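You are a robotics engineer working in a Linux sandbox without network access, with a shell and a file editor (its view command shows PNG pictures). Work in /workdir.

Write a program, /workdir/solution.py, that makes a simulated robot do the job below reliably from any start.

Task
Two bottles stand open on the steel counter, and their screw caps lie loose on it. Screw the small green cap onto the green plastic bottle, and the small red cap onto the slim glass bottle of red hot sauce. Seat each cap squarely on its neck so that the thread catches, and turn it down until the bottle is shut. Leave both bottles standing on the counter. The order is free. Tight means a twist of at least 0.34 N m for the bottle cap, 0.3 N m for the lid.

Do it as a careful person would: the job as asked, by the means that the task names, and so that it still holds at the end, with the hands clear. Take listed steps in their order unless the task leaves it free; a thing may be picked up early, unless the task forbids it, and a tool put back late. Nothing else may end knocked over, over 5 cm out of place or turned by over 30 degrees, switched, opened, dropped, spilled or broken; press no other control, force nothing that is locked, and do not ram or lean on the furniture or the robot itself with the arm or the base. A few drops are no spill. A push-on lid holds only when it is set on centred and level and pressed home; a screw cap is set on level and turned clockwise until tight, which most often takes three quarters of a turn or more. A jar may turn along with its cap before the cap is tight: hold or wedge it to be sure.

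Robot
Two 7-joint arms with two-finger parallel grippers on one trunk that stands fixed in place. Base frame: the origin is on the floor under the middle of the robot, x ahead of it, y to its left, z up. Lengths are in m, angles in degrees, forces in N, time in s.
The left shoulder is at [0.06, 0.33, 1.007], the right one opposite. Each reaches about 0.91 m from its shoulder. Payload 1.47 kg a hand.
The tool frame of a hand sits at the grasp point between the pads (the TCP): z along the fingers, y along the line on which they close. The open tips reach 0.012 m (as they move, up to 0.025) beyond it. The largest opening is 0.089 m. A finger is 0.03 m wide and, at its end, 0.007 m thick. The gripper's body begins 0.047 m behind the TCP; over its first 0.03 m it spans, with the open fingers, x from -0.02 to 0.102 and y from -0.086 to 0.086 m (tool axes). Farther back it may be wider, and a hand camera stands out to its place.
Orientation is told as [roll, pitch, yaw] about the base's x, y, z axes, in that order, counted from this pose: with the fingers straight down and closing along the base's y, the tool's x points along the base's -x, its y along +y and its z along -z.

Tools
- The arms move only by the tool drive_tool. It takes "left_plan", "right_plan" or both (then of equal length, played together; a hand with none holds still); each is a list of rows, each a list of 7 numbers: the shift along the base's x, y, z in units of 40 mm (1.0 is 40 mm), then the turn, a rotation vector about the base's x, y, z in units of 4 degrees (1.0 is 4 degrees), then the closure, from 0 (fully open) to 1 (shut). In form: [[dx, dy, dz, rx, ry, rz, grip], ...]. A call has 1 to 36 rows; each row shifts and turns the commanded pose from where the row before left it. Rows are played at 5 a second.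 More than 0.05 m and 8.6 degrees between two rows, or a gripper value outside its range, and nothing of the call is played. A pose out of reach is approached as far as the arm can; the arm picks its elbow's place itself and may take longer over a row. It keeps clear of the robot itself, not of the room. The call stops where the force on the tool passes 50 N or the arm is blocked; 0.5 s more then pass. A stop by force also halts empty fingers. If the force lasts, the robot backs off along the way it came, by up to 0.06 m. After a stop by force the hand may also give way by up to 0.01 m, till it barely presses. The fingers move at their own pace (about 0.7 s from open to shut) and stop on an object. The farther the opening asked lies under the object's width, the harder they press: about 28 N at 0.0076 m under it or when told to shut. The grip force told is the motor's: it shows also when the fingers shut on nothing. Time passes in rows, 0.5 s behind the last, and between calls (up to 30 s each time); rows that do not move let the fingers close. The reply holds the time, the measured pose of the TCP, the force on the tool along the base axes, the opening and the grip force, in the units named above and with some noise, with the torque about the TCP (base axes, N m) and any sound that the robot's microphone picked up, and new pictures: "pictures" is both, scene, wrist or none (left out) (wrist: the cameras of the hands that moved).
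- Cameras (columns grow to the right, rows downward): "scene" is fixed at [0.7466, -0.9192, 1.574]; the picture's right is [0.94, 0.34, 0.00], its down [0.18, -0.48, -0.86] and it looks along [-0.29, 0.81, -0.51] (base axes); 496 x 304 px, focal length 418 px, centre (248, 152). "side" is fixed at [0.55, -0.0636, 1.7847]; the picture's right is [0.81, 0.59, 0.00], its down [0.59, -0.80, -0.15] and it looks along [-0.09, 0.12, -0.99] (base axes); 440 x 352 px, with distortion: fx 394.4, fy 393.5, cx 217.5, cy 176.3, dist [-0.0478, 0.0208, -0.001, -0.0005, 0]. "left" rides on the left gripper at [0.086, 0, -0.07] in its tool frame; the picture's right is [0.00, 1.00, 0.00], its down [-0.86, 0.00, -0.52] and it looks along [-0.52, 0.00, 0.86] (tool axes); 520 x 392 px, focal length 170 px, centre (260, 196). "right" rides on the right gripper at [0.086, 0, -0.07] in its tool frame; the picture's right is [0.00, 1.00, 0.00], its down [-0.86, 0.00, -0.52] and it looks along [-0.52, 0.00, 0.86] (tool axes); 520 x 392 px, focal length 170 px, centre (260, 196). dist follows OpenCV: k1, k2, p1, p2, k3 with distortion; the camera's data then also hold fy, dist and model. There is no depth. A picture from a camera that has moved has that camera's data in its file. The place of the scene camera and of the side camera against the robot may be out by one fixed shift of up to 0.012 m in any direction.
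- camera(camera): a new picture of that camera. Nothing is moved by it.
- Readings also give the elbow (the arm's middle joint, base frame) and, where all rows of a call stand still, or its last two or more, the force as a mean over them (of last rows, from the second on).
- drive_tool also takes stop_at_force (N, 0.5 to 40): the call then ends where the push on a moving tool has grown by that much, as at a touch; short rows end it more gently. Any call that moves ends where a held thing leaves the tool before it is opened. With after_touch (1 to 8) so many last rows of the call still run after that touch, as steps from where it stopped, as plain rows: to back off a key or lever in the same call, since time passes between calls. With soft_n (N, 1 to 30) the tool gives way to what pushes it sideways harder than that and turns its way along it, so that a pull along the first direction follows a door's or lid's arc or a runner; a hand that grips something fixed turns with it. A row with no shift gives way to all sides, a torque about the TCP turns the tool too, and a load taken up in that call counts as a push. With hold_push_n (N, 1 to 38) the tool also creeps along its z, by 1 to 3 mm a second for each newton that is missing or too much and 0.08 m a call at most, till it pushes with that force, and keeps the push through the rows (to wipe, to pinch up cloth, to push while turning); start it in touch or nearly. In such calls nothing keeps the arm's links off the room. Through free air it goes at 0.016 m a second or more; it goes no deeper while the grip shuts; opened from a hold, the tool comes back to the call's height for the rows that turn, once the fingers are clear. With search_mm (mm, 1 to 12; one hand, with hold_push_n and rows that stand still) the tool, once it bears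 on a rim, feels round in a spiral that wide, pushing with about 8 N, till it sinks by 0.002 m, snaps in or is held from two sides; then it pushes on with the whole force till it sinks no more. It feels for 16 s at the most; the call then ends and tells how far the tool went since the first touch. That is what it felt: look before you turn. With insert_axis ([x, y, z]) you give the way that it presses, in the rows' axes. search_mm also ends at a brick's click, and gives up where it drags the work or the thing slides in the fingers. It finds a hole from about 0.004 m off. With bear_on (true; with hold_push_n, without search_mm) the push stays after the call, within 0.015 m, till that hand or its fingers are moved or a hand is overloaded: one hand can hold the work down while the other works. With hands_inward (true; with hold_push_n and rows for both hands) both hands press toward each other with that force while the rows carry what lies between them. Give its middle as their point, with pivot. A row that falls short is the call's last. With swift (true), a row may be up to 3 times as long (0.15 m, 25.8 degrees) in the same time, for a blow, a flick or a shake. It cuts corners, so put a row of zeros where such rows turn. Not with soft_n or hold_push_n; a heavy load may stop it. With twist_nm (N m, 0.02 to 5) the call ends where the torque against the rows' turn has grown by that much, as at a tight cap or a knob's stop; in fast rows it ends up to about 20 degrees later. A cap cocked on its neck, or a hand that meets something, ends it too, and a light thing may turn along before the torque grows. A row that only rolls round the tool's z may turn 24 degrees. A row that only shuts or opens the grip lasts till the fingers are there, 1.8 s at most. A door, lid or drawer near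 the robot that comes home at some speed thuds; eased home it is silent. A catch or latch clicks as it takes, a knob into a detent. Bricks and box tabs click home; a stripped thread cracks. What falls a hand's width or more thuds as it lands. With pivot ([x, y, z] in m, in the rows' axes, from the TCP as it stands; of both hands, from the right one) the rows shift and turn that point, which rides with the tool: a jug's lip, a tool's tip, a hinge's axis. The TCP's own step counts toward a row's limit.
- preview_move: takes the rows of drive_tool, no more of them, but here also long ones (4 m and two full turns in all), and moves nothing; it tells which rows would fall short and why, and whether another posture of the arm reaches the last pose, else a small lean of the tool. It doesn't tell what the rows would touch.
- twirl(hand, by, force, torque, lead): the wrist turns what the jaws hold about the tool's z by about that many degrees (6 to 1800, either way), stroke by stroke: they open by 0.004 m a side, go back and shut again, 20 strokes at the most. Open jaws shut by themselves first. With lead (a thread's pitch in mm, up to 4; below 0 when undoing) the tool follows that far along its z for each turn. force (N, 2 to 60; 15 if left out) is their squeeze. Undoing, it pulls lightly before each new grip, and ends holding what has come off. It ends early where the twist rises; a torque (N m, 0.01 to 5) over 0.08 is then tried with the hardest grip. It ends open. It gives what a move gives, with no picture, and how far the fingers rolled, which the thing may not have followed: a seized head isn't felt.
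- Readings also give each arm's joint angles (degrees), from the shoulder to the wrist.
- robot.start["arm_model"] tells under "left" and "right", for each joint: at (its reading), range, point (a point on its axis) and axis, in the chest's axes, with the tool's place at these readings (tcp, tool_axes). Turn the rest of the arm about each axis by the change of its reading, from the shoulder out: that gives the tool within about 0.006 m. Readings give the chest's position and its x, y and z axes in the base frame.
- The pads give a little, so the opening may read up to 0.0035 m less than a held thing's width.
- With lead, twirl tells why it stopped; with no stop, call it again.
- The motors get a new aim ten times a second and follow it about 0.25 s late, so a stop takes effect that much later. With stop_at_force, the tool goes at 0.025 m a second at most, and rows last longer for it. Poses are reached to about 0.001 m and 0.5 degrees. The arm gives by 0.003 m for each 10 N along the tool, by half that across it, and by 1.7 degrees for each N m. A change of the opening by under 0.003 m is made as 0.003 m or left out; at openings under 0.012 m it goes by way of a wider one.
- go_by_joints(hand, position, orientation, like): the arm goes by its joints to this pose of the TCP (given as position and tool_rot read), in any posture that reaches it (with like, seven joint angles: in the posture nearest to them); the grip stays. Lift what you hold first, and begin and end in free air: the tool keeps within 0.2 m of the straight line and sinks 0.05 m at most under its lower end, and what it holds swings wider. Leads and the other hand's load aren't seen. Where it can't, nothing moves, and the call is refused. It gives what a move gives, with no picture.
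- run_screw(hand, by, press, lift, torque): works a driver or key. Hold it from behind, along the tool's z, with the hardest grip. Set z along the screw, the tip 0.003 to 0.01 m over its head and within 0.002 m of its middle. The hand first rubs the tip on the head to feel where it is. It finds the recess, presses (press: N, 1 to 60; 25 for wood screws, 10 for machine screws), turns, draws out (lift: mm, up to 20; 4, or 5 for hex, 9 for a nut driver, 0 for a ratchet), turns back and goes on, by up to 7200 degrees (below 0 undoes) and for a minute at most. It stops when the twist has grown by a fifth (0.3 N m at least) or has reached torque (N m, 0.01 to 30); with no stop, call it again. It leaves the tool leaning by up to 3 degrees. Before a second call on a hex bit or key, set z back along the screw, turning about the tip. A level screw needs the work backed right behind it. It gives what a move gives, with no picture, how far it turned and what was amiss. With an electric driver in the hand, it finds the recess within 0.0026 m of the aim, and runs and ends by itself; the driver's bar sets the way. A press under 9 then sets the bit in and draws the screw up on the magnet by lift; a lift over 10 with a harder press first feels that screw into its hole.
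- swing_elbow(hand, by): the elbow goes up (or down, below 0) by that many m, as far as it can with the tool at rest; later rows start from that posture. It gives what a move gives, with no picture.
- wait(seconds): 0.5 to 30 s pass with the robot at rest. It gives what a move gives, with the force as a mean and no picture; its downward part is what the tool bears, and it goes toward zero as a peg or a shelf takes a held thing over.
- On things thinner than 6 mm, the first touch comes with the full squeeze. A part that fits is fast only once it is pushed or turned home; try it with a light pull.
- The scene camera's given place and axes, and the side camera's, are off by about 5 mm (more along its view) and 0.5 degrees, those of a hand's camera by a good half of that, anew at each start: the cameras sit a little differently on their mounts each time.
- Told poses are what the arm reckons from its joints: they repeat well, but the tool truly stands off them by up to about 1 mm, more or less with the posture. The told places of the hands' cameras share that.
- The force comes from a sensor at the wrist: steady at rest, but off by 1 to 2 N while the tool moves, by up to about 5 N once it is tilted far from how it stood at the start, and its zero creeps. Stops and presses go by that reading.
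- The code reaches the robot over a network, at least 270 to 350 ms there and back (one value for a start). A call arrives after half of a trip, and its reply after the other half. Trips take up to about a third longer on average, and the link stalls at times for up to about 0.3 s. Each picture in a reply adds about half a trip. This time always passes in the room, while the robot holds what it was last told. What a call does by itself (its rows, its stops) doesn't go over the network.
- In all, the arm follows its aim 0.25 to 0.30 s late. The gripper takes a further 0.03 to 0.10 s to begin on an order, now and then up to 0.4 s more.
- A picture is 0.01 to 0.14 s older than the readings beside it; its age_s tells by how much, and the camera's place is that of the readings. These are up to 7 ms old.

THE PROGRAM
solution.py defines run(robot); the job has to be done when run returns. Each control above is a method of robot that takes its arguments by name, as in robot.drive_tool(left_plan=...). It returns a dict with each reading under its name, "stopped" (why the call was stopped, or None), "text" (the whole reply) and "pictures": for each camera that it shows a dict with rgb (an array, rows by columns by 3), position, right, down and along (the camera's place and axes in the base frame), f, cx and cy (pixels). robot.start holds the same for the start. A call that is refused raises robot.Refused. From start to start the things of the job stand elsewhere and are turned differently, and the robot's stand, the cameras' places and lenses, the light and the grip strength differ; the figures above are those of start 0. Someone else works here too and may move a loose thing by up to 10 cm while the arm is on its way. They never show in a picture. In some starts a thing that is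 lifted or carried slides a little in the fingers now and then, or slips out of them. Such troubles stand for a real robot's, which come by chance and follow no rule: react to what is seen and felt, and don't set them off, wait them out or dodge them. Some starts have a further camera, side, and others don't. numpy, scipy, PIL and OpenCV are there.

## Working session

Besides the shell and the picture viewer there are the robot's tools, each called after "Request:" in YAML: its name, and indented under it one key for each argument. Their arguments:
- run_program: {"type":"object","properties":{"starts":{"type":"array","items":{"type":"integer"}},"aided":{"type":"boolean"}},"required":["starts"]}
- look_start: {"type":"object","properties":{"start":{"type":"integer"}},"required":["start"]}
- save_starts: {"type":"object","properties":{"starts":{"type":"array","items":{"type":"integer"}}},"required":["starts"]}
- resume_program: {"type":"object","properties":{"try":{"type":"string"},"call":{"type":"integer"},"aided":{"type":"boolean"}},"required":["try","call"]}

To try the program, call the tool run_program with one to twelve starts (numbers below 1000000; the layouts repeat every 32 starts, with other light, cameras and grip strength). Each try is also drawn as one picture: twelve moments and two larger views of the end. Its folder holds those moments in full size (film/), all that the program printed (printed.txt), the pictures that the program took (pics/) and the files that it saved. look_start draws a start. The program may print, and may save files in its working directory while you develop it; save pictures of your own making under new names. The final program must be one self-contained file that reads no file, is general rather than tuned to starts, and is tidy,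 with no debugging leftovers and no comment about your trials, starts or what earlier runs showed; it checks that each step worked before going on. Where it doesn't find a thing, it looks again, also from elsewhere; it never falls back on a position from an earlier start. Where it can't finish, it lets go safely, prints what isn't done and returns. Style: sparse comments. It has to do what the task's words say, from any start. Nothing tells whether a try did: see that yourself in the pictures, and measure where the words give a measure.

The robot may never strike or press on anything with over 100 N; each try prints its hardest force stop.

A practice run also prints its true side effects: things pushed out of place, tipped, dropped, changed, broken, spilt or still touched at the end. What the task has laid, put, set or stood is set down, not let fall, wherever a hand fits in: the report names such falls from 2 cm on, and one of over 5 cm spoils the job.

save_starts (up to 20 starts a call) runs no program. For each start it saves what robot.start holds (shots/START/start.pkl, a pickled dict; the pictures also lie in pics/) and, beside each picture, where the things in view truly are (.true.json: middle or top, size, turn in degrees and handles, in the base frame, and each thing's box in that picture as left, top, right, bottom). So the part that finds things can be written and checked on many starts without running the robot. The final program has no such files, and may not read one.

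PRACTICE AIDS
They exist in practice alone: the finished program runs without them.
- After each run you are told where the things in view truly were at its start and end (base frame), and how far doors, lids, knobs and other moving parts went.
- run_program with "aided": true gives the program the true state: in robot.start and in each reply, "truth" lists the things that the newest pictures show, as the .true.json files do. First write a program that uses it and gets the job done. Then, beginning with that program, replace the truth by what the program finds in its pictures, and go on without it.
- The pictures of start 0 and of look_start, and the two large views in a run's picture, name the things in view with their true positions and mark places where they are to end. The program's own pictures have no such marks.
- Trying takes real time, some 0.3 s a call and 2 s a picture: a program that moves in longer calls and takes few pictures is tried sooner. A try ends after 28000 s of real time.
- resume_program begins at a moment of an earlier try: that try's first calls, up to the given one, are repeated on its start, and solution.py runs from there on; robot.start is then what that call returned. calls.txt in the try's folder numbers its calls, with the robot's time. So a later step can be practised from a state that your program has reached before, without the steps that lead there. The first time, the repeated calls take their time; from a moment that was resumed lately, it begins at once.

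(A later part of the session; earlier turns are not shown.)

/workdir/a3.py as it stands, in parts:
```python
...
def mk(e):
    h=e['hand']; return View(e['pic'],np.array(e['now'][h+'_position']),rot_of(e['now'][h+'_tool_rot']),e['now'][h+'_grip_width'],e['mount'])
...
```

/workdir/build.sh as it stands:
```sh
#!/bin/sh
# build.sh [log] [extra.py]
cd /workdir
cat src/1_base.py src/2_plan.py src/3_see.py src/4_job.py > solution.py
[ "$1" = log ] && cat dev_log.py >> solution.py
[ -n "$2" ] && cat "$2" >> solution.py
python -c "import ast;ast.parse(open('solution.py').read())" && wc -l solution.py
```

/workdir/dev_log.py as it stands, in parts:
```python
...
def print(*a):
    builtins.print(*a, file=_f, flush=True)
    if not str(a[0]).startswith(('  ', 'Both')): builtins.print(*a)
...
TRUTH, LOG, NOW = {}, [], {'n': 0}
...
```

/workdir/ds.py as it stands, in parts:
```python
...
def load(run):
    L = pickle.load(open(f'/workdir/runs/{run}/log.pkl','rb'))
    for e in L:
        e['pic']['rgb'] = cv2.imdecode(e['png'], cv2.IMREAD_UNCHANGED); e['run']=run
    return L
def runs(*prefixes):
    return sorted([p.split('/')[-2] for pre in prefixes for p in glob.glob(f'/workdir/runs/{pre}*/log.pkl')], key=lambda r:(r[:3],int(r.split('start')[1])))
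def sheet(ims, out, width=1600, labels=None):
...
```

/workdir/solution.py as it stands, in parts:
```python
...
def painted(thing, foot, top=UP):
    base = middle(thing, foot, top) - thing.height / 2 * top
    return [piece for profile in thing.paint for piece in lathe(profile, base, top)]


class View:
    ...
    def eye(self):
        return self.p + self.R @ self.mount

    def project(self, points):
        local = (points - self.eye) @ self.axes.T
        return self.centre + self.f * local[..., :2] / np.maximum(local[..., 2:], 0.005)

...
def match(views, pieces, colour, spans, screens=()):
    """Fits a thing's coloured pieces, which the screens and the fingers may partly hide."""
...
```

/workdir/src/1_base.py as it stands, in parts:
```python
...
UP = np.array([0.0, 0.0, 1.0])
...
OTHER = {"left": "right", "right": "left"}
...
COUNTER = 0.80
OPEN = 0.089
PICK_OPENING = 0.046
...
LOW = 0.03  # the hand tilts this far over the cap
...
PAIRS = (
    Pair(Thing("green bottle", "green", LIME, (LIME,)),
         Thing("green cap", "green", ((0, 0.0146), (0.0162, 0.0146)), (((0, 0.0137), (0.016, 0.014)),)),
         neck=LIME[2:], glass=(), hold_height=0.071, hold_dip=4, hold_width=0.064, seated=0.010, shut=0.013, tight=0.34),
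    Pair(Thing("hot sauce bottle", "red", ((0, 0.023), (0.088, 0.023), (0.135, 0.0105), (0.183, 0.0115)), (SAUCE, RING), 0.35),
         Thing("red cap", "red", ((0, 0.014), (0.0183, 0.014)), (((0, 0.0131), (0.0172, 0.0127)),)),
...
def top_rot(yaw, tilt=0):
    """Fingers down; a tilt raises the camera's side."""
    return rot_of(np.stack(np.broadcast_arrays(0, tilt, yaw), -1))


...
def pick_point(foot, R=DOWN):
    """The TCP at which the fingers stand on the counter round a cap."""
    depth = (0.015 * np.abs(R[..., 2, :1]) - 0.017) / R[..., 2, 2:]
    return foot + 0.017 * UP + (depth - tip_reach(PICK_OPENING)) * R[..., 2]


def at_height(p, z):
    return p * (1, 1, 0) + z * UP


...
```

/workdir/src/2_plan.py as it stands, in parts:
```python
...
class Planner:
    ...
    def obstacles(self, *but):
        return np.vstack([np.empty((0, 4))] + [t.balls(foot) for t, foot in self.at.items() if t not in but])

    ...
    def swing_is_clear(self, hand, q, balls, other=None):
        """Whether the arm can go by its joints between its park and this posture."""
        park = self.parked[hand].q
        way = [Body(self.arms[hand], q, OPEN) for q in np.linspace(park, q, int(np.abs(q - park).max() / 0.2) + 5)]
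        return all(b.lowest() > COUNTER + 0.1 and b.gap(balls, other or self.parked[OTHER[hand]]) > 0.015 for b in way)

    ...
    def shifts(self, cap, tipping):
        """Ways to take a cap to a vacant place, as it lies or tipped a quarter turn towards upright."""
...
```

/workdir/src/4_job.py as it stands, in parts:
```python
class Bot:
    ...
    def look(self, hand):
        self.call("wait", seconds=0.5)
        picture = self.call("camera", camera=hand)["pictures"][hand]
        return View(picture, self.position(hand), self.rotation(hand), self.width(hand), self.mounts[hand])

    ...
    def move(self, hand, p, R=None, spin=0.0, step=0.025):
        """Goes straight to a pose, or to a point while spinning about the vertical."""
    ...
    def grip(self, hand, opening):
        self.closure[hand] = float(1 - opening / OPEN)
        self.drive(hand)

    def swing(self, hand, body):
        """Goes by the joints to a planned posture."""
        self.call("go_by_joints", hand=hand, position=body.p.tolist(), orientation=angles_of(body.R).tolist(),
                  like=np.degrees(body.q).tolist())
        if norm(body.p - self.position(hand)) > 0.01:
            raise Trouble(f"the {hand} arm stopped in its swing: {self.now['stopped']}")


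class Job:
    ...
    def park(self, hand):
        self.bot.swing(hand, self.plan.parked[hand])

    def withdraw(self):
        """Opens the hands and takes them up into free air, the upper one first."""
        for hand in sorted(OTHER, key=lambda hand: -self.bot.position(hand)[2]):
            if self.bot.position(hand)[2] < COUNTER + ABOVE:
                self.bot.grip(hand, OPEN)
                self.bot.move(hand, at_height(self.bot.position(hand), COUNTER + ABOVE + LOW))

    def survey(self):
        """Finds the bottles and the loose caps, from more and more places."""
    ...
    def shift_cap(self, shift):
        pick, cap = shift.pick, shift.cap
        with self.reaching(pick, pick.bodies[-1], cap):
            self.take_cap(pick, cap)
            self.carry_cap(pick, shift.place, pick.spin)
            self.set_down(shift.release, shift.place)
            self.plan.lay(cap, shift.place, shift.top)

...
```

```bash
cd /workdir; cat a3.py a8.py a9.py x5.py | cut -c1-240; python - <<'EOF'
from ds import *
L=load('030_start41'); print(L[-1]['truth']['red cap'])
EOF
```

```text
import ds, cv2, numpy as np, sys
from solution import *
def mk(e):
    h=e['hand']; return View(e['pic'],np.array(e['now'][h+'_position']),rot_of(e['now'][h+'_tool_rot']),e['now'][h+'_grip_width'],e['mount'])
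if __name__=='__main__':
  ims=[];lab=[]
  for spec in sys.argv[1:]:
    run,idx=spec.split(':'); L=ds.load(run)
    for i in map(int,idx.split(',')):
      name,thing,args,out=L[i]['uses'][-1]
      pair=[p for p in PAIRS if thing in (p.cap.name,p.bottle.name)][0]
      for e in L[i-1:i+1]:
        v=mk(e); c=np.array(e['truth'][pair.bottle.name]['centre']); foot=at_height(c,0.8)
        u=v.project(foot+0.165*UP); W,H=60,60; S=6
        x0,y0=int(u[0]-W/2),int(u[1]-H/2)
        im=cv2.resize(e['pic']['rgb'][y0:y0+H,x0:x0+W],None,fx=S,fy=S,interpolation=cv2.INTER_CUBIC)
        t=cv2.resize(np.uint8(np.clip(v.tints['red'][y0:y0+H,x0:x0+W]*500,0,255)),None,fx=S,fy=S,interpolation=cv2.INTER_CUBIC)[...,None].repeat(3,2)
        for f,col in ((out-pair.bottle.height*UP,(0,255,255)),(foot,(0,255,0))):
            pts,_=v.outline(lathe(pair.bottle.paint[-1],f),lathe(pair.glass,f))
            for p in v.project(pts): cv2.circle(t,(int((p[0]-x0+.5)*S),int((p[1]-y0+.5)*S)),1,col,-1)
        ims+=[im,t]; lab+=[f'{run} {i}','']
  ds.sheet(ims,'v/a.png',1500,lab)
import ds, time, sys, pickle
from solution import *
from a3 import mk
OPENS={('027_start25',11),('027_start28',11),('027_start28',29),('026_start3',18)}
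rows=[]
for run in ds.runs('019','020','025','026','027'):
    L=ds.load(run); seen=set()
    for i,e in enumerate(L):
        v=mk(e); h=v.p[2]-0.8235
        if not 0.02<h<0.06 or v.R[2,2]>-0.99: continue
        for cap in (p.cap for p in PAIRS):
            t=e['truth'].get(cap.name)
            if not t or norm(np.array(t['centre'])[:2]-v.p[:2])>0.03: continue
            key=(cap.name,tuple(np.round(t['centre'],2)),t['tilt'],round(e['now'][e['hand']+'_tool_rot'][2]/10))
            if key in seen: continue
            seen.add(key)
            foot=at_height(np.array(t['centre']),0.8)
            f,top=attitude([v],cap,foot,UP); c=middle(cap,f,top)
            end=top*np.sign(top@(v.eye-c))
            if unit(v.eye-c)@end<0.3: continue
            face=c+cap.height/2*end
            rows.append((t['tilt']>150 or (run,i) in OPENS,run,i,cap.name,t['tilt'],{k:x for k,x in e.items() if k!='png'},face,end))
pickle.dump(rows,open('/tmp/ends.pkl','wb'))
import pickle
from solution import *
from a3 import mk
rows=pickle.load(open('/tmp/ends.pkl','rb')); out=[]
for isopen,run,i,name,tilt,e,face,end in rows:
    v=mk(e); cap=[p.cap for p in PAIRS if p.cap.name==name][0]
    ring=lathe(((0,cap.radius),)*2,0*face,end)[0][:36]; near=ring@(v.eye-face)>0.2*cap.radius*norm(np.cross(v.eye-face,end))
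    lum=lambda r,m=slice(None): -v.tint('dark',face+r*ring[m])
    f=[lum(0.4,near).mean()/lum(0.88,near).mean(), lum(0.5,near).mean()/max(lum(r,near).mean() for r in (0.8,0.9,1.0)), np.median(lum(0.5))/np.median(lum(0.85)),
       min(lum(r,near).mean() for r in (0,0.3,0.6))/lum(0.88,near).mean(),min(lum(r,near).mean() for r in (0,0.3,0.6))/lum(0.82,near).mean()]
    out.append((isopen,f,name[:3],tilt,run,i))
for k in range(5):
    c=sorted((o[1][k],o[2],o[3]) for o in out if not o[0]); p=sorted((o[1][k],o[2],o[3]) for o in out if o[0])
    print(k,'closed',[(round(a,2),b,t) for a,b,t in c[:5]],'\n   open',[(round(a,2),b,t) for a,b,t in p[-6:]])
# first pick of each cap is tipped over on purpose (to practise recovery): green -> twice (upside down), red -> once (side)
_work = Job.work
def work(self):
    n = NOW.setdefault('tips', 0)
    if n < 3:
        NOW['tips'] += 1
        cap = PAIRS[0].cap if n < 2 else PAIRS[1].cap
        real = self.plan.top.get(cap, UP); self.plan.top[cap] = -real
        sh = next(self.plan.shifts(cap, True), None)
        print('  inject', cap.name, real, sh and (sh.pick.yaw, sh.pick.tilt, sh.release.yaw, sh.release.tilt, sh.place))
        self.handled.discard(cap)
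        if real[2] < 0.5: self.plan.top[cap] = -real
        try: self.shift_cap(sh)
        finally: self.plan.lay(cap, sh.place, UP if n else -sh.top)
        print('  true', TRUTH[cap])
        return True
    return _work(self)
Job.work = work
ROUNDS = 12
{'name': 'lid', 'centre': [0.596, 0.289, 0.809], 'size': [0.028, 0.028, 0.018], 'yaw': 16.0, 'tilt': 180, 'foot_top_z': [0.8, 0.818]}
```

```bash
cd /workdir && cat > x8.py <<'EOF'
def job_run(self):
    bot, plan = self.bot, self.plan
    fake = {p.cap: -UP for p in PAIRS}
    self.survey()
    for stage in range(3):
        for pair in PAIRS:
            cap = pair.cap
            foot = plan.at[cap] = at_height(np.array(TRUTH[cap]['centre']), COUNTER)
            picks = [p for hand in OTHER for p in plan.picks(hand, foot, plan.obstacles(cap)) if plan.swing_is_clear(hand, p.bodies[-1].q, plan.obstacles())]
            picks = [p for p in picks if p.hand == picks[len(picks) // 2].hand]
            picks = [picks[int(i)] for i in np.linspace(0, len(picks), 3 if stage == 0 else 6, endpoint=False)] if picks else []
            try:
                for p in picks:
                    bot.swing(p.hand, p.bodies[-1]); bot.grip(p.hand, PICK_OPENING)
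                    for up in (0.12, LOW):
                        bot.move(p.hand, pick_point(foot) + up * UP, top_rot(p.yaw))
                        v = bot.look(p.hand); LOG[-1]['uses'].append(('data', cap.name, [up, -fake[cap]], None))
                    bot.move(p.hand, p.bodies[-1].p, step=0.04)
                if picks: bot.grip(p.hand, OPEN); self.park(p.hand)
                if stage < 2:
                    plan.top[cap] = fake[cap]; self.handled.discard(cap)
                    sh = next(plan.shifts(cap, True), None)
                    if sh:
                        self.shift_cap(sh); fake[cap] = sh.top
                    print('  tumbled', cap.name, sh and sh.top, TRUTH[cap])
            except Trouble as t:
                print('  trouble', t); self.withdraw(); self.park('left'); self.park('right')
        if stage < 2: self.survey(); print('  survey', [t.name for t in self.unseen])
Job.run = job_run
EOF
./build.sh log x8.py
```

```text
1301 solution.py
```

Request:
run_program:
  starts: [51,52,53,54,55,56,57,58,59,60,61,62]
  aided: true

```text
start 51: the program ran to its end; ended at 745 s after 420 calls; force stops 0; side effects: lime bottle/cap tipped; picture: runs/032_start51/film.png
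truly, at the start (base frame, m): lime juice bottle middle [0.461, 0.09, 0.871], turned -164.0 degrees; hot sauce bottle middle [0.449, 0.192, 0.891], turned 61.0 degrees; bottle cap middle [0.48, -0.18, 0.808], turned 180.0 degrees; lid middle [0.48, 0.28, 0.809], turned 180.0 degrees
truly, at the end (base frame, m): lime juice bottle middle [0.461, 0.09, 0.871], turned -164.0 degrees; hot sauce bottle middle [0.449, 0.192, 0.891], turned 61.0 degrees; steel platter middle [0.518, -0.775, 0.825], turned 180.0 degrees
truly, parts that move: right counter drawer slides from 0 (shut) to 380 (open) mm: 0 at the start, 0 to 0 on the way, 0 at the end; left press dial turns from 0 (shut) to 240 (open) degrees: 0 at the start, 0 to 0 on the way, 0 at the end; left counter drawer slides from 0 (shut) to 380 (open) mm: 0 at the start, 0 to 0 on the way, 0 at the end; dial turns from 0 (shut) to 355 (open) degrees: 0 at the start, 0 to 0 on the way, 0 at the end

start 52: the program ran to its end; ended at 731 s after 420 calls; force stops 0; side effects: lime bottle/cap tipped; picture: runs/032_start52/film.png
truly, at the start (base frame, m): lime juice bottle middle [0.462, -0.046, 0.871], turned 88.0 degrees; hot sauce bottle middle [0.556, -0.031, 0.891], turned -76.0 degrees; bottle cap middle [0.53, -0.23, 0.808], turned 180.0 degrees; lid middle [0.53, 0.23, 0.809], turned 180.0 degrees
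truly, at the end (base frame, m): lime juice bottle middle [0.462, -0.046, 0.871], turned 88.0 degrees; hot sauce bottle middle [0.556, -0.031, 0.891], turned -76.0 degrees
truly, parts that move: right counter drawer slides from 0 (shut) to 380 (open) mm: 0 at the start, 0 to 0 on the way, 0 at the end; left press dial turns from 0 (shut) to 240 (open) degrees: 0 at the start, 0 to 0 on the way, 0 at the end; left counter drawer slides from 0 (shut) to 380 (open) mm: 0 at the start, 0 to 0 on the way, 0 at the end

start 53: the program ran to its end; ended at 702 s after 420 calls; force stops 0; side effects: lime bottle/cap tipped; picture: runs/032_start53/film.png
truly, at the start (base frame, m): lime juice bottle middle [0.635, -0.165, 0.871], turned -8.0 degrees; hot sauce bottle middle [0.654, -0.017, 0.891], turned -72.0 degrees; bottle cap middle [0.53, -0.28, 0.808], turned 180.0 degrees; lid middle [0.53, 0.18, 0.809], turned 180.0 degrees
truly, at the end (base frame, m): lime juice bottle middle [0.635, -0.165, 0.871], turned -8.0 degrees; hot sauce bottle middle [0.654, -0.017, 0.891], turned -72.0 degrees
truly, parts that move: right counter drawer slides from 0 (shut) to 380 (open) mm: 0 at the start, 0 to 0 on the way, 0 at the end; left counter drawer slides from 0 (shut) to 380 (open) mm: 0 at the start, 0 to 0 on the way, 0 at the end; left press dial turns from 0 (shut) to 240 (open) degrees: 0 at the start, 0 to 0 on the way, 0 at the end

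start 54: the program ran to its end; ended at 723 s after 420 calls; force stops 0; side effects: lime bottle/cap tipped; picture: runs/032_start54/film.png
truly, at the start (base frame, m): lime juice bottle middle [0.589, 0.031, 0.871], turned -64.0 degrees; hot sauce bottle middle [0.431, 0.179, 0.891], turned -91.0 degrees; lid middle [0.48, 0.28, 0.809], turned 180.0 degrees; bottle cap middle [0.48, -0.18, 0.808], turned 180.0 degrees
truly, at the end (base frame, m): lime juice bottle middle [0.589, 0.031, 0.871], turned -64.0 degrees; hot sauce bottle middle [0.431, 0.179, 0.891], turned -91.0 degrees; steel platter middle [0.518, -0.775, 0.825], turned 180.0 degrees
truly, parts that move: right counter drawer slides from 0 (shut) to 380 (open) mm: 0 at the start, 0 to 0 on the way, 0 at the end; left press dial turns from 0 (shut) to 240 (open) degrees: 0 at the start, 0 to 0 on the way, 0 at the end; left counter drawer slides from 0 (shut) to 380 (open) mm: 0 at the start, 0 to 0 on the way, 0 at the end; dial turns from 0 (shut) to 355 (open) degrees: 0 at the start, 0 to 0 on the way, 0 at the end

start 55: the program ran to its end; ended at 392 s after 227 calls; force stops 0; side effects: lime bottle/cap tipped; picture: runs/032_start55/film.png
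truly, at the start (base frame, m): lime juice bottle middle [0.506, 0.009, 0.871], turned -85.0 degrees; hot sauce bottle middle [0.556, 0.252, 0.891], turned -141.0 degrees; lid middle [0.48, 0.23, 0.809], turned 180.0 degrees; bottle cap middle [0.48, -0.23, 0.808], turned 180.0 degrees
truly, at the end (base frame, m): lime juice bottle middle [0.506, 0.009, 0.871], turned -85.0 degrees; hot sauce bottle middle [0.556, 0.252, 0.891], turned -141.0 degrees
truly, parts that move: tomato ketchup bottle flip lid turns from 0 (shut) to 150 (open) degrees: -0 at the start, -0 to -0 on the way, -0 at the end; right counter drawer slides from 0 (shut) to 380 (open) mm: 0 at the start, 0 to 0 on the way, 0 at the end; left press dial turns from 0 (shut) to 240 (open) degrees: 0 at the start, 0 to 0 on the way, 0 at the end

start 56: the program ran to its end; ended at 397 s after 231 calls; force stops 0; side effects: lime bottle/cap tipped; picture: runs/032_start56/film.png
truly, at the start (base frame, m): lime juice bottle middle [0.525, 0.093, 0.871], turned 0.0 degrees; hot sauce bottle middle [0.584, 0.307, 0.891], turned 74.0 degrees; bottle cap middle [0.53, -0.18, 0.808], turned 180.0 degrees; lid middle [0.53, 0.28, 0.809], turned 180.0 degrees; slice of bread middle [0.761, -0.213, 0.81]
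truly, at the end (base frame, m): lime juice bottle middle [0.525, 0.093, 0.871], turned 0.0 degrees; hot sauce bottle middle [0.584, 0.307, 0.891], turned 74.0 degrees
truly, parts that move: right counter drawer slides from 0 (shut) to 380 (open) mm: 0 at the start, 0 to 0 on the way, 0 at the end; left press dial turns from 0 (shut) to 240 (open) degrees: 0 at the start, 0 to 0 on the way, 0 at the end

start 57: the program ran to its end; ended at 693 s after 398 calls; force stops 0; side effects: lime bottle/cap tipped; picture: runs/032_start57/film.png
truly, at the start (base frame, m): lime juice bottle middle [0.627, 0.026, 0.871], turned -32.0 degrees; hot sauce bottle middle [0.614, 0.181, 0.891], turned -158.0 degrees; lid middle [0.53, 0.23, 0.809], turned 180.0 degrees; bottle cap middle [0.53, -0.23, 0.808], turned 180.0 degrees
truly, at the end (base frame, m): lime juice bottle middle [0.627, 0.026, 0.871], turned -32.0 degrees; hot sauce bottle middle [0.614, 0.181, 0.891], turned -158.0 degrees
truly, parts that move: right counter drawer slides from 0 (shut) to 380 (open) mm: 0 at the start, 0 to 0 on the way, 0 at the end; left press dial turns from 0 (shut) to 240 (open) degrees: 0 at the start, 0 to 0 on the way, 0 at the end; left counter drawer slides from 0 (shut) to 380 (open) mm: 0 at the start, 0 to 0 on the way, 0 at the end; dial turns from 0 (shut) to 355 (open) degrees: 0 at the start, 0 to 0 on the way, 0 at the end

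start 58: the program ran to its end; ended at 744 s after 424 calls; force stops 0; side effects: lime bottle/cap tipped; picture: runs/032_start58/film.png
truly, at the start (base frame, m): lime juice bottle middle [0.466, -0.111, 0.871], turned -155.0 degrees; hot sauce bottle middle [0.529, 0.035, 0.891], turned 16.0 degrees; lid middle [0.48, 0.23, 0.809], turned 180.0 degrees; bottle cap middle [0.48, -0.23, 0.808], turned 180.0 degrees; slice of tomato middle [0.695, 0.09, 0.808], turned 180.0 degrees; slice of tomato middle [0.695, 0.16, 0.808], turned -140.0 degrees
truly, at the end (base frame, m): lime juice bottle middle [0.466, -0.111, 0.871], turned -155.0 degrees; hot sauce bottle middle [0.529, 0.035, 0.891], turned 16.0 degrees
truly, parts that move: right counter drawer slides from 0 (shut) to 380 (open) mm: 0 at the start, 0 to 0 on the way, 0 at the end; left press dial turns from 0 (shut) to 240 (open) degrees: 0 at the start, 0 to 0 on the way, 0 at the end; left counter drawer slides from 0 (shut) to 380 (open) mm: 0 at the start, 0 to 0 on the way, 0 at the end

start 59: the program ran to its end; ended at 670 s after 368 calls; force stops 0; side effects: lime bottle/cap tipped; picture: runs/032_start59/film.png
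truly, at the start (base frame, m): lime juice bottle middle [0.587, -0.303, 0.871], turned -128.0 degrees; hot sauce bottle middle [0.59, -0.029, 0.891], turned 157.0 degrees; bottle cap middle [0.53, -0.23, 0.808], turned 180.0 degrees
truly, at the end (base frame, m): lime juice bottle middle [0.587, -0.303, 0.871], turned -128.0 degrees; hot sauce bottle middle [0.59, -0.029, 0.891], turned 157.0 degrees
truly, parts that move: right counter drawer slides from 0 (shut) to 380 (open) mm: 0 at the start, 0 to 0 on the way, 0 at the end; left counter drawer slides from 0 (shut) to 380 (open) mm: 0 at the start, 0 to 0 on the way, 0 at the end

start 60: the program ran to its end; ended at 714 s after 420 calls; force stops 0; side effects: lime bottle/cap tipped; picture: runs/032_start60/film.png
truly, at the start (base frame, m): lime juice bottle middle [0.506, -0.092, 0.871], turned 132.0 degrees; hot sauce bottle middle [0.584, 0.148, 0.891], turned 32.0 degrees; bottle cap middle [0.53, -0.23, 0.808], turned 180.0 degrees; lid middle [0.53, 0.23, 0.809], turned 180.0 degrees
truly, at the end (base frame, m): lime juice bottle middle [0.506, -0.092, 0.871], turned 132.0 degrees; hot sauce bottle middle [0.584, 0.148, 0.891], turned 32.0 degrees
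truly, parts that move: right counter drawer slides from 0 (shut) to 380 (open) mm: 0 at the start, 0 to 0 on the way, 0 at the end; left counter drawer slides from 0 (shut) to 380 (open) mm: 0 at the start, 0 to 0 on the way, 0 at the end; dial turns from 0 (shut) to 355 (open) degrees: 0 at the start, 0 to 0 on the way, 0 at the end; left press dial turns from 0 (shut) to 240 (open) degrees: 0 at the start, 0 to 0 on the way, 0 at the end

start 61: the program ran to its end; ended at 708 s after 420 calls; force stops 0; side effects: lime bottle/cap tipped; picture: runs/032_start61/film.png
truly, at the start (base frame, m): lime juice bottle middle [0.581, 0.046, 0.871], turned 171.0 degrees; hot sauce bottle middle [0.477, 0.09, 0.891], turned 175.0 degrees; bottle cap middle [0.53, -0.28, 0.808], turned 180.0 degrees; lid middle [0.53, 0.18, 0.809], turned 180.0 degrees
truly, at the end (base frame, m): lime juice bottle middle [0.581, 0.046, 0.871], turned 171.0 degrees; hot sauce bottle middle [0.477, 0.09, 0.891], turned 175.0 degrees
truly, parts that move: right counter drawer slides from 0 (shut) to 380 (open) mm: 0 at the start, 0 to 0 on the way, 0 at the end; left counter drawer slides from 0 (shut) to 380 (open) mm: 0 at the start, 0 to 0 on the way, 0 at the end; dial turns from 0 (shut) to 355 (open) degrees: 0 at the start, 0 to 0 on the way, 0 at the end; left press dial turns from 0 (shut) to 240 (open) degrees: 0 at the start, 0 to 0 on the way, 0 at the end

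start 62: the program ran to its end; ended at 424 s after 232 calls; force stops 0; side effects: none; picture: runs/032_start62/film.png
truly, at the start (base frame, m): lime juice bottle middle [0.54, -0.307, 0.871], turned -3.0 degrees; hot sauce bottle middle [0.495, -0.064, 0.891], turned -12.0 degrees; lid middle [0.53, 0.23, 0.809], turned 180.0 degrees; bottle cap middle [0.53, -0.23, 0.808], turned 180.0 degrees
truly, at the end (base frame, m): lime juice bottle middle [0.54, -0.307, 0.871], turned -3.0 degrees; hot sauce bottle middle [0.495, -0.064, 0.891], turned -12.0 degrees
truly, parts that move: left counter drawer slides from 0 (shut) to 380 (open) mm: 0 at the start, 0 to 0 on the way, 0 at the end; right counter drawer slides from 0 (shut) to 380 (open) mm: 0 at the start, 0 to 0 on the way, 0 at the end
```

```bash
cd /workdir; for i in 51 52 53 54 55 56 57 58 59 60 61 62; do echo "== $i"; grep -E "tumbled|trouble|survey|stop" runs/032_start$i/dev.txt | sed -e "s/'size'.*'tilt'/tilt/" -e "s/'name': '[a-z ]*', //" -e "s/, 'foot_top_z.*//" | cut -c1-150; done
```

```text
== 51
  tumbled green cap [ 0. -1. -0.] {'centre': [0.479, -0.217, 0.815], tilt: 90
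  tumbled red cap [-0.5    0.866  0.   ] {'centre': [0.476, 0.39, 0.814], tilt: 90
  survey []
  tumbled green cap [ 0.1485 -0.554   0.8192] {'centre': [0.477, -0.23, 0.808], tilt: 180
  tumbled red cap [-0.4056  0.4056  0.8192] {'centre': [0.488, 0.359, 0.809], tilt: 180
  survey []
== 52
  tumbled green cap [-0.5   -0.866  0.   ] {'centre': [0.524, -0.264, 0.815], tilt: 90
  tumbled red cap [ 0.  1. -0.] {'centre': [0.529, 0.216, 0.814], tilt: 90
  survey []
  tumbled green cap [-0.4056 -0.4056  0.8192] {'centre': [0.534, -0.28, 0.808], tilt: 180
  tumbled red cap [0.4056 0.4056 0.8192] {'centre': [0.518, 0.182, 0.809], tilt: 180
  survey []
== 53
  tumbled green cap [ 0. -1. -0.] {'centre': [0.531, -0.343, 0.815], tilt: 90
  tumbled red cap [-0.5   -0.866  0.   ] {'centre': [0.529, 0.141, 0.814], tilt: 90
  survey []
  tumbled green cap [ 0.1485 -0.554   0.8192] {'centre': [0.527, -0.354, 0.808], tilt: 180
  tumbled red cap [-0.1485 -0.554   0.8192] {'centre': [0.532, 0.181, 0.809], tilt: 180
  survey []
== 54
  tumbled green cap [ 0. -1. -0.] {'centre': [0.48, -0.216, 0.815], tilt: 90
  tumbled red cap [-0.5    0.866  0.   ] {'centre': [0.474, 0.387, 0.814], tilt: 90
  survey []
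  tumbled green cap [ 0.1485 -0.554   0.8192] {'centre': [0.478, -0.229, 0.808], tilt: 180
  tumbled red cap [-0.4056  0.4056  0.8192] {'centre': [0.484, 0.348, 0.809], tilt: 180
  survey []
== 55
  tumbled green cap [-0.5    0.866  0.   ] {'centre': [0.472, -0.245, 0.815], tilt: 90
  tumbled red cap None {'centre': [0.48, 0.23, 0.809], tilt: 0
  survey []
   [stop] call 151 t 266.4 drive_tool what the hand held has slipped out [0.3001 0.6004 1.1498] [ 0.4717 -0.2456  0.8833]
  trouble what the hand held has slipped out
  tumbled red cap None {'centre': [0.48, 0.23, 0.809], tilt: 0
  survey []
== 56
  tumbled green cap [-0.5    0.866  0.   ] {'centre': [0.521, -0.197, 0.815], tilt: 90
  tumbled red cap None {'centre': [0.53, 0.28, 0.809], tilt: 0
  survey []
  tumbled green cap [-0.1485  0.554   0.8192] {'centre': [0.525, -0.236, 0.808], tilt: 180
  tumbled red cap None {'centre': [0.53, 0.28, 0.809], tilt: 0
  survey []
== 57
  tumbled green cap [-0.5    0.866  0.   ] {'centre': [0.521, -0.246, 0.815], tilt: 90
  tumbled red cap [-1. -0. -0.] {'centre': [0.518, 0.327, 0.814], tilt: 90
  survey []
  tumbled green cap [-0.1485  0.554   0.8192] {'centre': [0.55, -0.258, 0.808], tilt: 180
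  tumbled red cap None {'centre': [0.518, 0.327, 0.814], tilt: 90
  survey []
== 58
   [stop] call 62 t 119.5 drive_tool what the hand held has slipped out [0.2998 0.6006 1.1502] [ 0.4854 -0.3003  0.8498]
  trouble what the hand held has slipped out
  tumbled red cap [-0.5   -0.866  0.   ] {'centre': [0.466, 0.248, 0.814], tilt: 90
  survey []
  tumbled green cap [-0.2588 -0.9659 -0.    ] {'centre': [0.484, -0.338, 0.814], tilt: 90
  tumbled red cap [-0.1485 -0.554   0.8192] {'centre': [0.494, 0.256, 0.809], tilt: 180
  survey []
== 59
  tumbled green cap [ 0.7071 -0.7071  0.    ] {'centre': [0.538, -0.191, 0.815], tilt: 90
  tumbled red cap [-0.5   -0.866  0.   ] {'centre': [0.523, 0.197, 0.814], tilt: 90
  survey []
  tumbled green cap None {'centre': [0.538, -0.191, 0.815], tilt: 90
  tumbled red cap [-0.1485 -0.554   0.8192] {'centre': [0.551, 0.21, 0.809], tilt: 180
  survey []
== 60
  tumbled green cap [-0.5   -0.866  0.   ] {'centre': [0.522, -0.289, 0.815], tilt: 90
  tumbled red cap [-0.7071  0.7071  0.    ] {'centre': [0.523, 0.341, 0.814], tilt: 90
  survey []
  tumbled green cap [-0.2868 -0.4967  0.8192] {'centre': [0.533, -0.3, 0.808], tilt: 180
  tumbled red cap [0.2868 0.4967 0.8192] {'centre': [0.537, 0.327, 0.809], tilt: 180
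  survey []
== 61
  tumbled green cap [-0.2588  0.9659 -0.    ] {'centre': [0.523, -0.295, 0.815], tilt: 90
  tumbled red cap [-0.2588  0.9659 -0.    ] {'centre': [0.527, 0.291, 0.814], tilt: 90
  survey []
  tumbled green cap [0.     0.5736 0.8192] {'centre': [0.522, -0.333, 0.808], tilt: 180
  tumbled red cap [-0.4056  0.4056  0.8192] {'centre': [0.537, 0.259, 0.809], tilt: 180
  survey []
== 62
  tumbled green cap None {'centre': [0.53, -0.23, 0.808], tilt: 0
  tumbled red cap [-0.5   -0.866  0.   ] {'centre': [0.528, 0.191, 0.814], tilt: 90
  survey []
  tumbled green cap None {'centre': [0.53, -0.23, 0.808], tilt: 0
  tumbled red cap [-0.1485 -0.554   0.8192] {'centre': [0.532, 0.178, 0.809], tilt: 180
  survey []
```

```bash
cd /workdir && ./build.sh >/dev/null && cat > b1.py <<'EOF'
import ds, pickle
from solution import *
from a3 import mk
rows=[]
for run in ds.runs('032'):
    for i,e in enumerate(ds.load(run)):
        for u in e['uses']:
            if u[0]=='data':
                t=e['truth'][u[1]]; top=np.array(u[2][1],float)
                if t['tilt']<30: top=UP
                elif t['tilt']>150: top=-UP
                rows.append(dict(run=run,i=i,cap=u[1],up=u[2][0],top=top,foot=at_height(np.array(t['centre']),0.8),tilt=t['tilt'],e={k:x for k,x in e.items() if k!='png'}))
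for run in ds.runs('027','029','030'):
    for i,e in enumerate(ds.load(run)):
        for u in e['uses']:
            if u[0]=='attitude':
                t=e['truth'][u[1]]
                if 30<t['tilt']<150: continue
                rows.append(dict(run=run,i=i,cap=u[1],up=0.03,top=UP if t['tilt']<30 else -UP,foot=at_height(np.array(t['centre']),0.8),tilt=t['tilt'],e={k:x for k,x in e.items() if k!='png'}))
pickle.dump(rows,open('/tmp/att.pkl','wb')); print(len(rows))
EOF
python b1.py; cat > b2.py <<'EOF'
import ds, pickle, sys
from solution import *
from a3 import mk
rows=pickle.load(open('/tmp/att.pkl','rb'))
def crop(r,W=44,S=3):
    v=mk(r['e']); u=v.project(r['foot']+0.01*UP); x0,y0=int(u[0]-W/2),int(u[1]-W/2)
    return cv2.resize(r['e']['pic']['rgb'][y0:y0+W,x0:x0+W],None,fx=S,fy=S,interpolation=cv2.INTER_CUBIC)
if __name__=='__main__':
    rng=np.random.default_rng(0); sel=[]
    for tilt,n in ((0,24),(180,48),(90,36)):
        c=[r for r in rows if abs(r['tilt']-tilt)<30 and r['up']<0.05]
        sel+=[c[i] for i in sorted(rng.choice(len(c),n,replace=False))]
    ds.sheet([crop(r) for r in sel],'v/a.png',1590,[f"{r['run'][-2:]}/{r['i']} {r['tilt']}" for r in sel])
EOF
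python b2.py
```

```text
691
```

View /workdir/v/a.png

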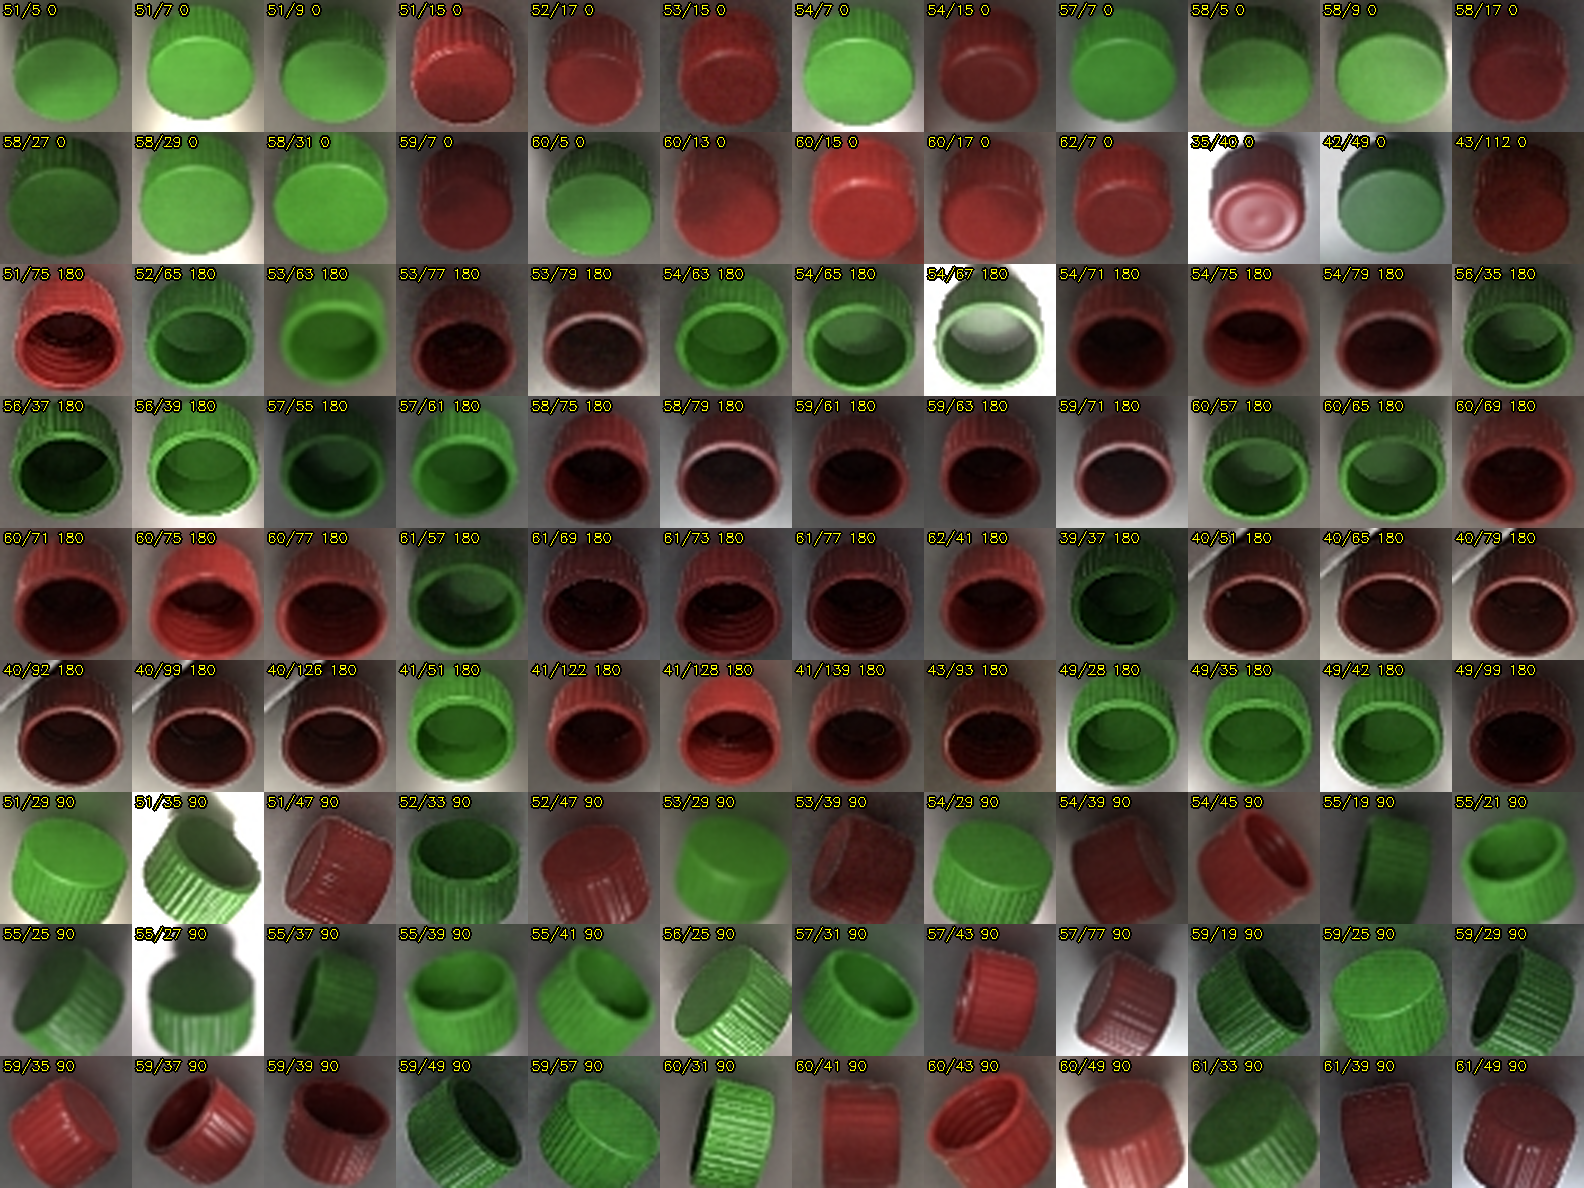

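```bash
cd /workdir && export OMP_NUM_THREADS=1 && cat > b3.py <<'EOF'
import ds, pickle, sys, time
from solution import *
from a3 import mk
rows=[r for r in pickle.load(open('/tmp/att.pkl','rb')) if r['run'][:3]=='032']
CAP={p.cap.name:p.cap for p in PAIRS}
out=[]; part=int(sys.argv[1])
for k,(a,b) in enumerate(zip(rows[0::2],rows[1::2])):
    if k%2!=part: continue
    assert a['up']>0.1>b['up']
    cap=CAP[a['cap']]; va,vb=mk(a['e']),mk(b['e']); foot=a['foot']+(0.002,-0.002,0)
    tops=[UP]+[np.array([np.cos(x),np.sin(x),0]) for x in np.radians(range(0,180,12))]
    res={}
    for name,vs in (('near',[vb]),('far',[va]),('both',[va,vb])):
        res[name]=[match(vs,painted(cap,foot,top),cap.colour,0.009*np.eye(3)[:2]) for top in tops]
    out.append((k,foot,tops,res))
pickle.dump(out,open(f'/tmp/fits{part}.pkl','wb'))
EOF
time (python b3.py 0 & python b3.py 1; wait)
cat > b4.py <<'EOF'
import ds, pickle
from solution import *
from a3 import mk
rows=[r for r in pickle.load(open('/tmp/att.pkl','rb')) if r['run'][:3]=='032']
fits=sorted(pickle.load(open('/tmp/fits0.pkl','rb'))+pickle.load(open('/tmp/fits1.pkl','rb')),key=lambda f:f[0])
for name in ('near','far','both'):
    for side in (0,1):
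        d=[];ang=[]
        for k,foot,tops,res in fits:
            r=rows[2*k]
            if (abs(r['tilt']-90)<30)!=side: continue
            q=np.array([x[1] for x in res[name]]); d.append((round(q[0]-q[1:].max(),3),r['run'][-2:],r['i'],r['tilt'],r['cap'][0]))
            if side and abs(r['top'][2])<.1: ang.append(np.degrees(np.arccos(min(1,abs(tops[1+q[1:].argmax()]@r['top'])))))
        d.sort(reverse=bool(side)); print(name,'side' if side else 'end',len(d),d[:5],'median',d[len(d)//2][0])
        if side: print('   angle',np.percentile(ang,[50,90,97,100]).round())
EOF
python b4.py
```

```text
near end 168 [(np.float64(-0.021), '60', 74, 180, 'r'), (np.float64(-0.014), '60', 72, 180, 'r'), (np.float64(-0.012), '57', 14, 0, 'r'), (np.float64(-0.005), '53', 68, 180, 'r'), (np.float64(-0.003), '58', 72, 180, 'r')] median 0.066
near side 144 [(np.float64(0.031), '55', 44, 90, 'g'), (np.float64(0.021), '55', 26, 90, 'g'), (np.float64(0.017), '57', 34, 90, 'g'), (np.float64(-0.073), '53', 34, 90, 'g'), (np.float64(-0.085), '54', 48, 90, 'r')] median -0.177
   angle [ 0.  6.  8. 12.]
far end 168 [(np.float64(-0.015), '52', 56, 180, 'g'), (np.float64(-0.005), '60', 56, 180, 'g'), (np.float64(-0.002), '51', 70, 180, 'r'), (np.float64(0.002), '56', 44, 180, 'g'), (np.float64(0.008), '53', 70, 180, 'r')] median 0.074
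far side 144 [(np.float64(-0.066), '57', 66, 90, 'r'), (np.float64(-0.069), '57', 38, 90, 'r'), (np.float64(-0.07), '54', 48, 90, 'r'), (np.float64(-0.077), '55', 44, 90, 'g'), (np.float64(-0.078), '53', 42, 90, 'r')] median -0.162
   angle [ 0.  6. 12. 12.]
both end 168 [(np.float64(0.041), '57', 14, 0, 'r'), (np.float64(0.042), '60', 72, 180, 'r'), (np.float64(0.045), '60', 74, 180, 'r'), (np.float64(0.048), '58', 72, 180, 'r'), (np.float64(0.051), '62', 34, 180, 'r')] median 0.139
both side 144 [(np.float64(-0.026), '55', 44, 90, 'g'), (np.float64(-0.029), '55', 26, 90, 'g'), (np.float64(-0.039), '57', 34, 90, 'g'), (np.float64(-0.096), '54', 48, 90, 'r'), (np.float64(-0.096), '54', 42, 90, 'r')] median -0.204
   angle [ 0.  6.  6. 12.]
real	0m55.965s
user	1m49.159s
sys	0m1.628s
```

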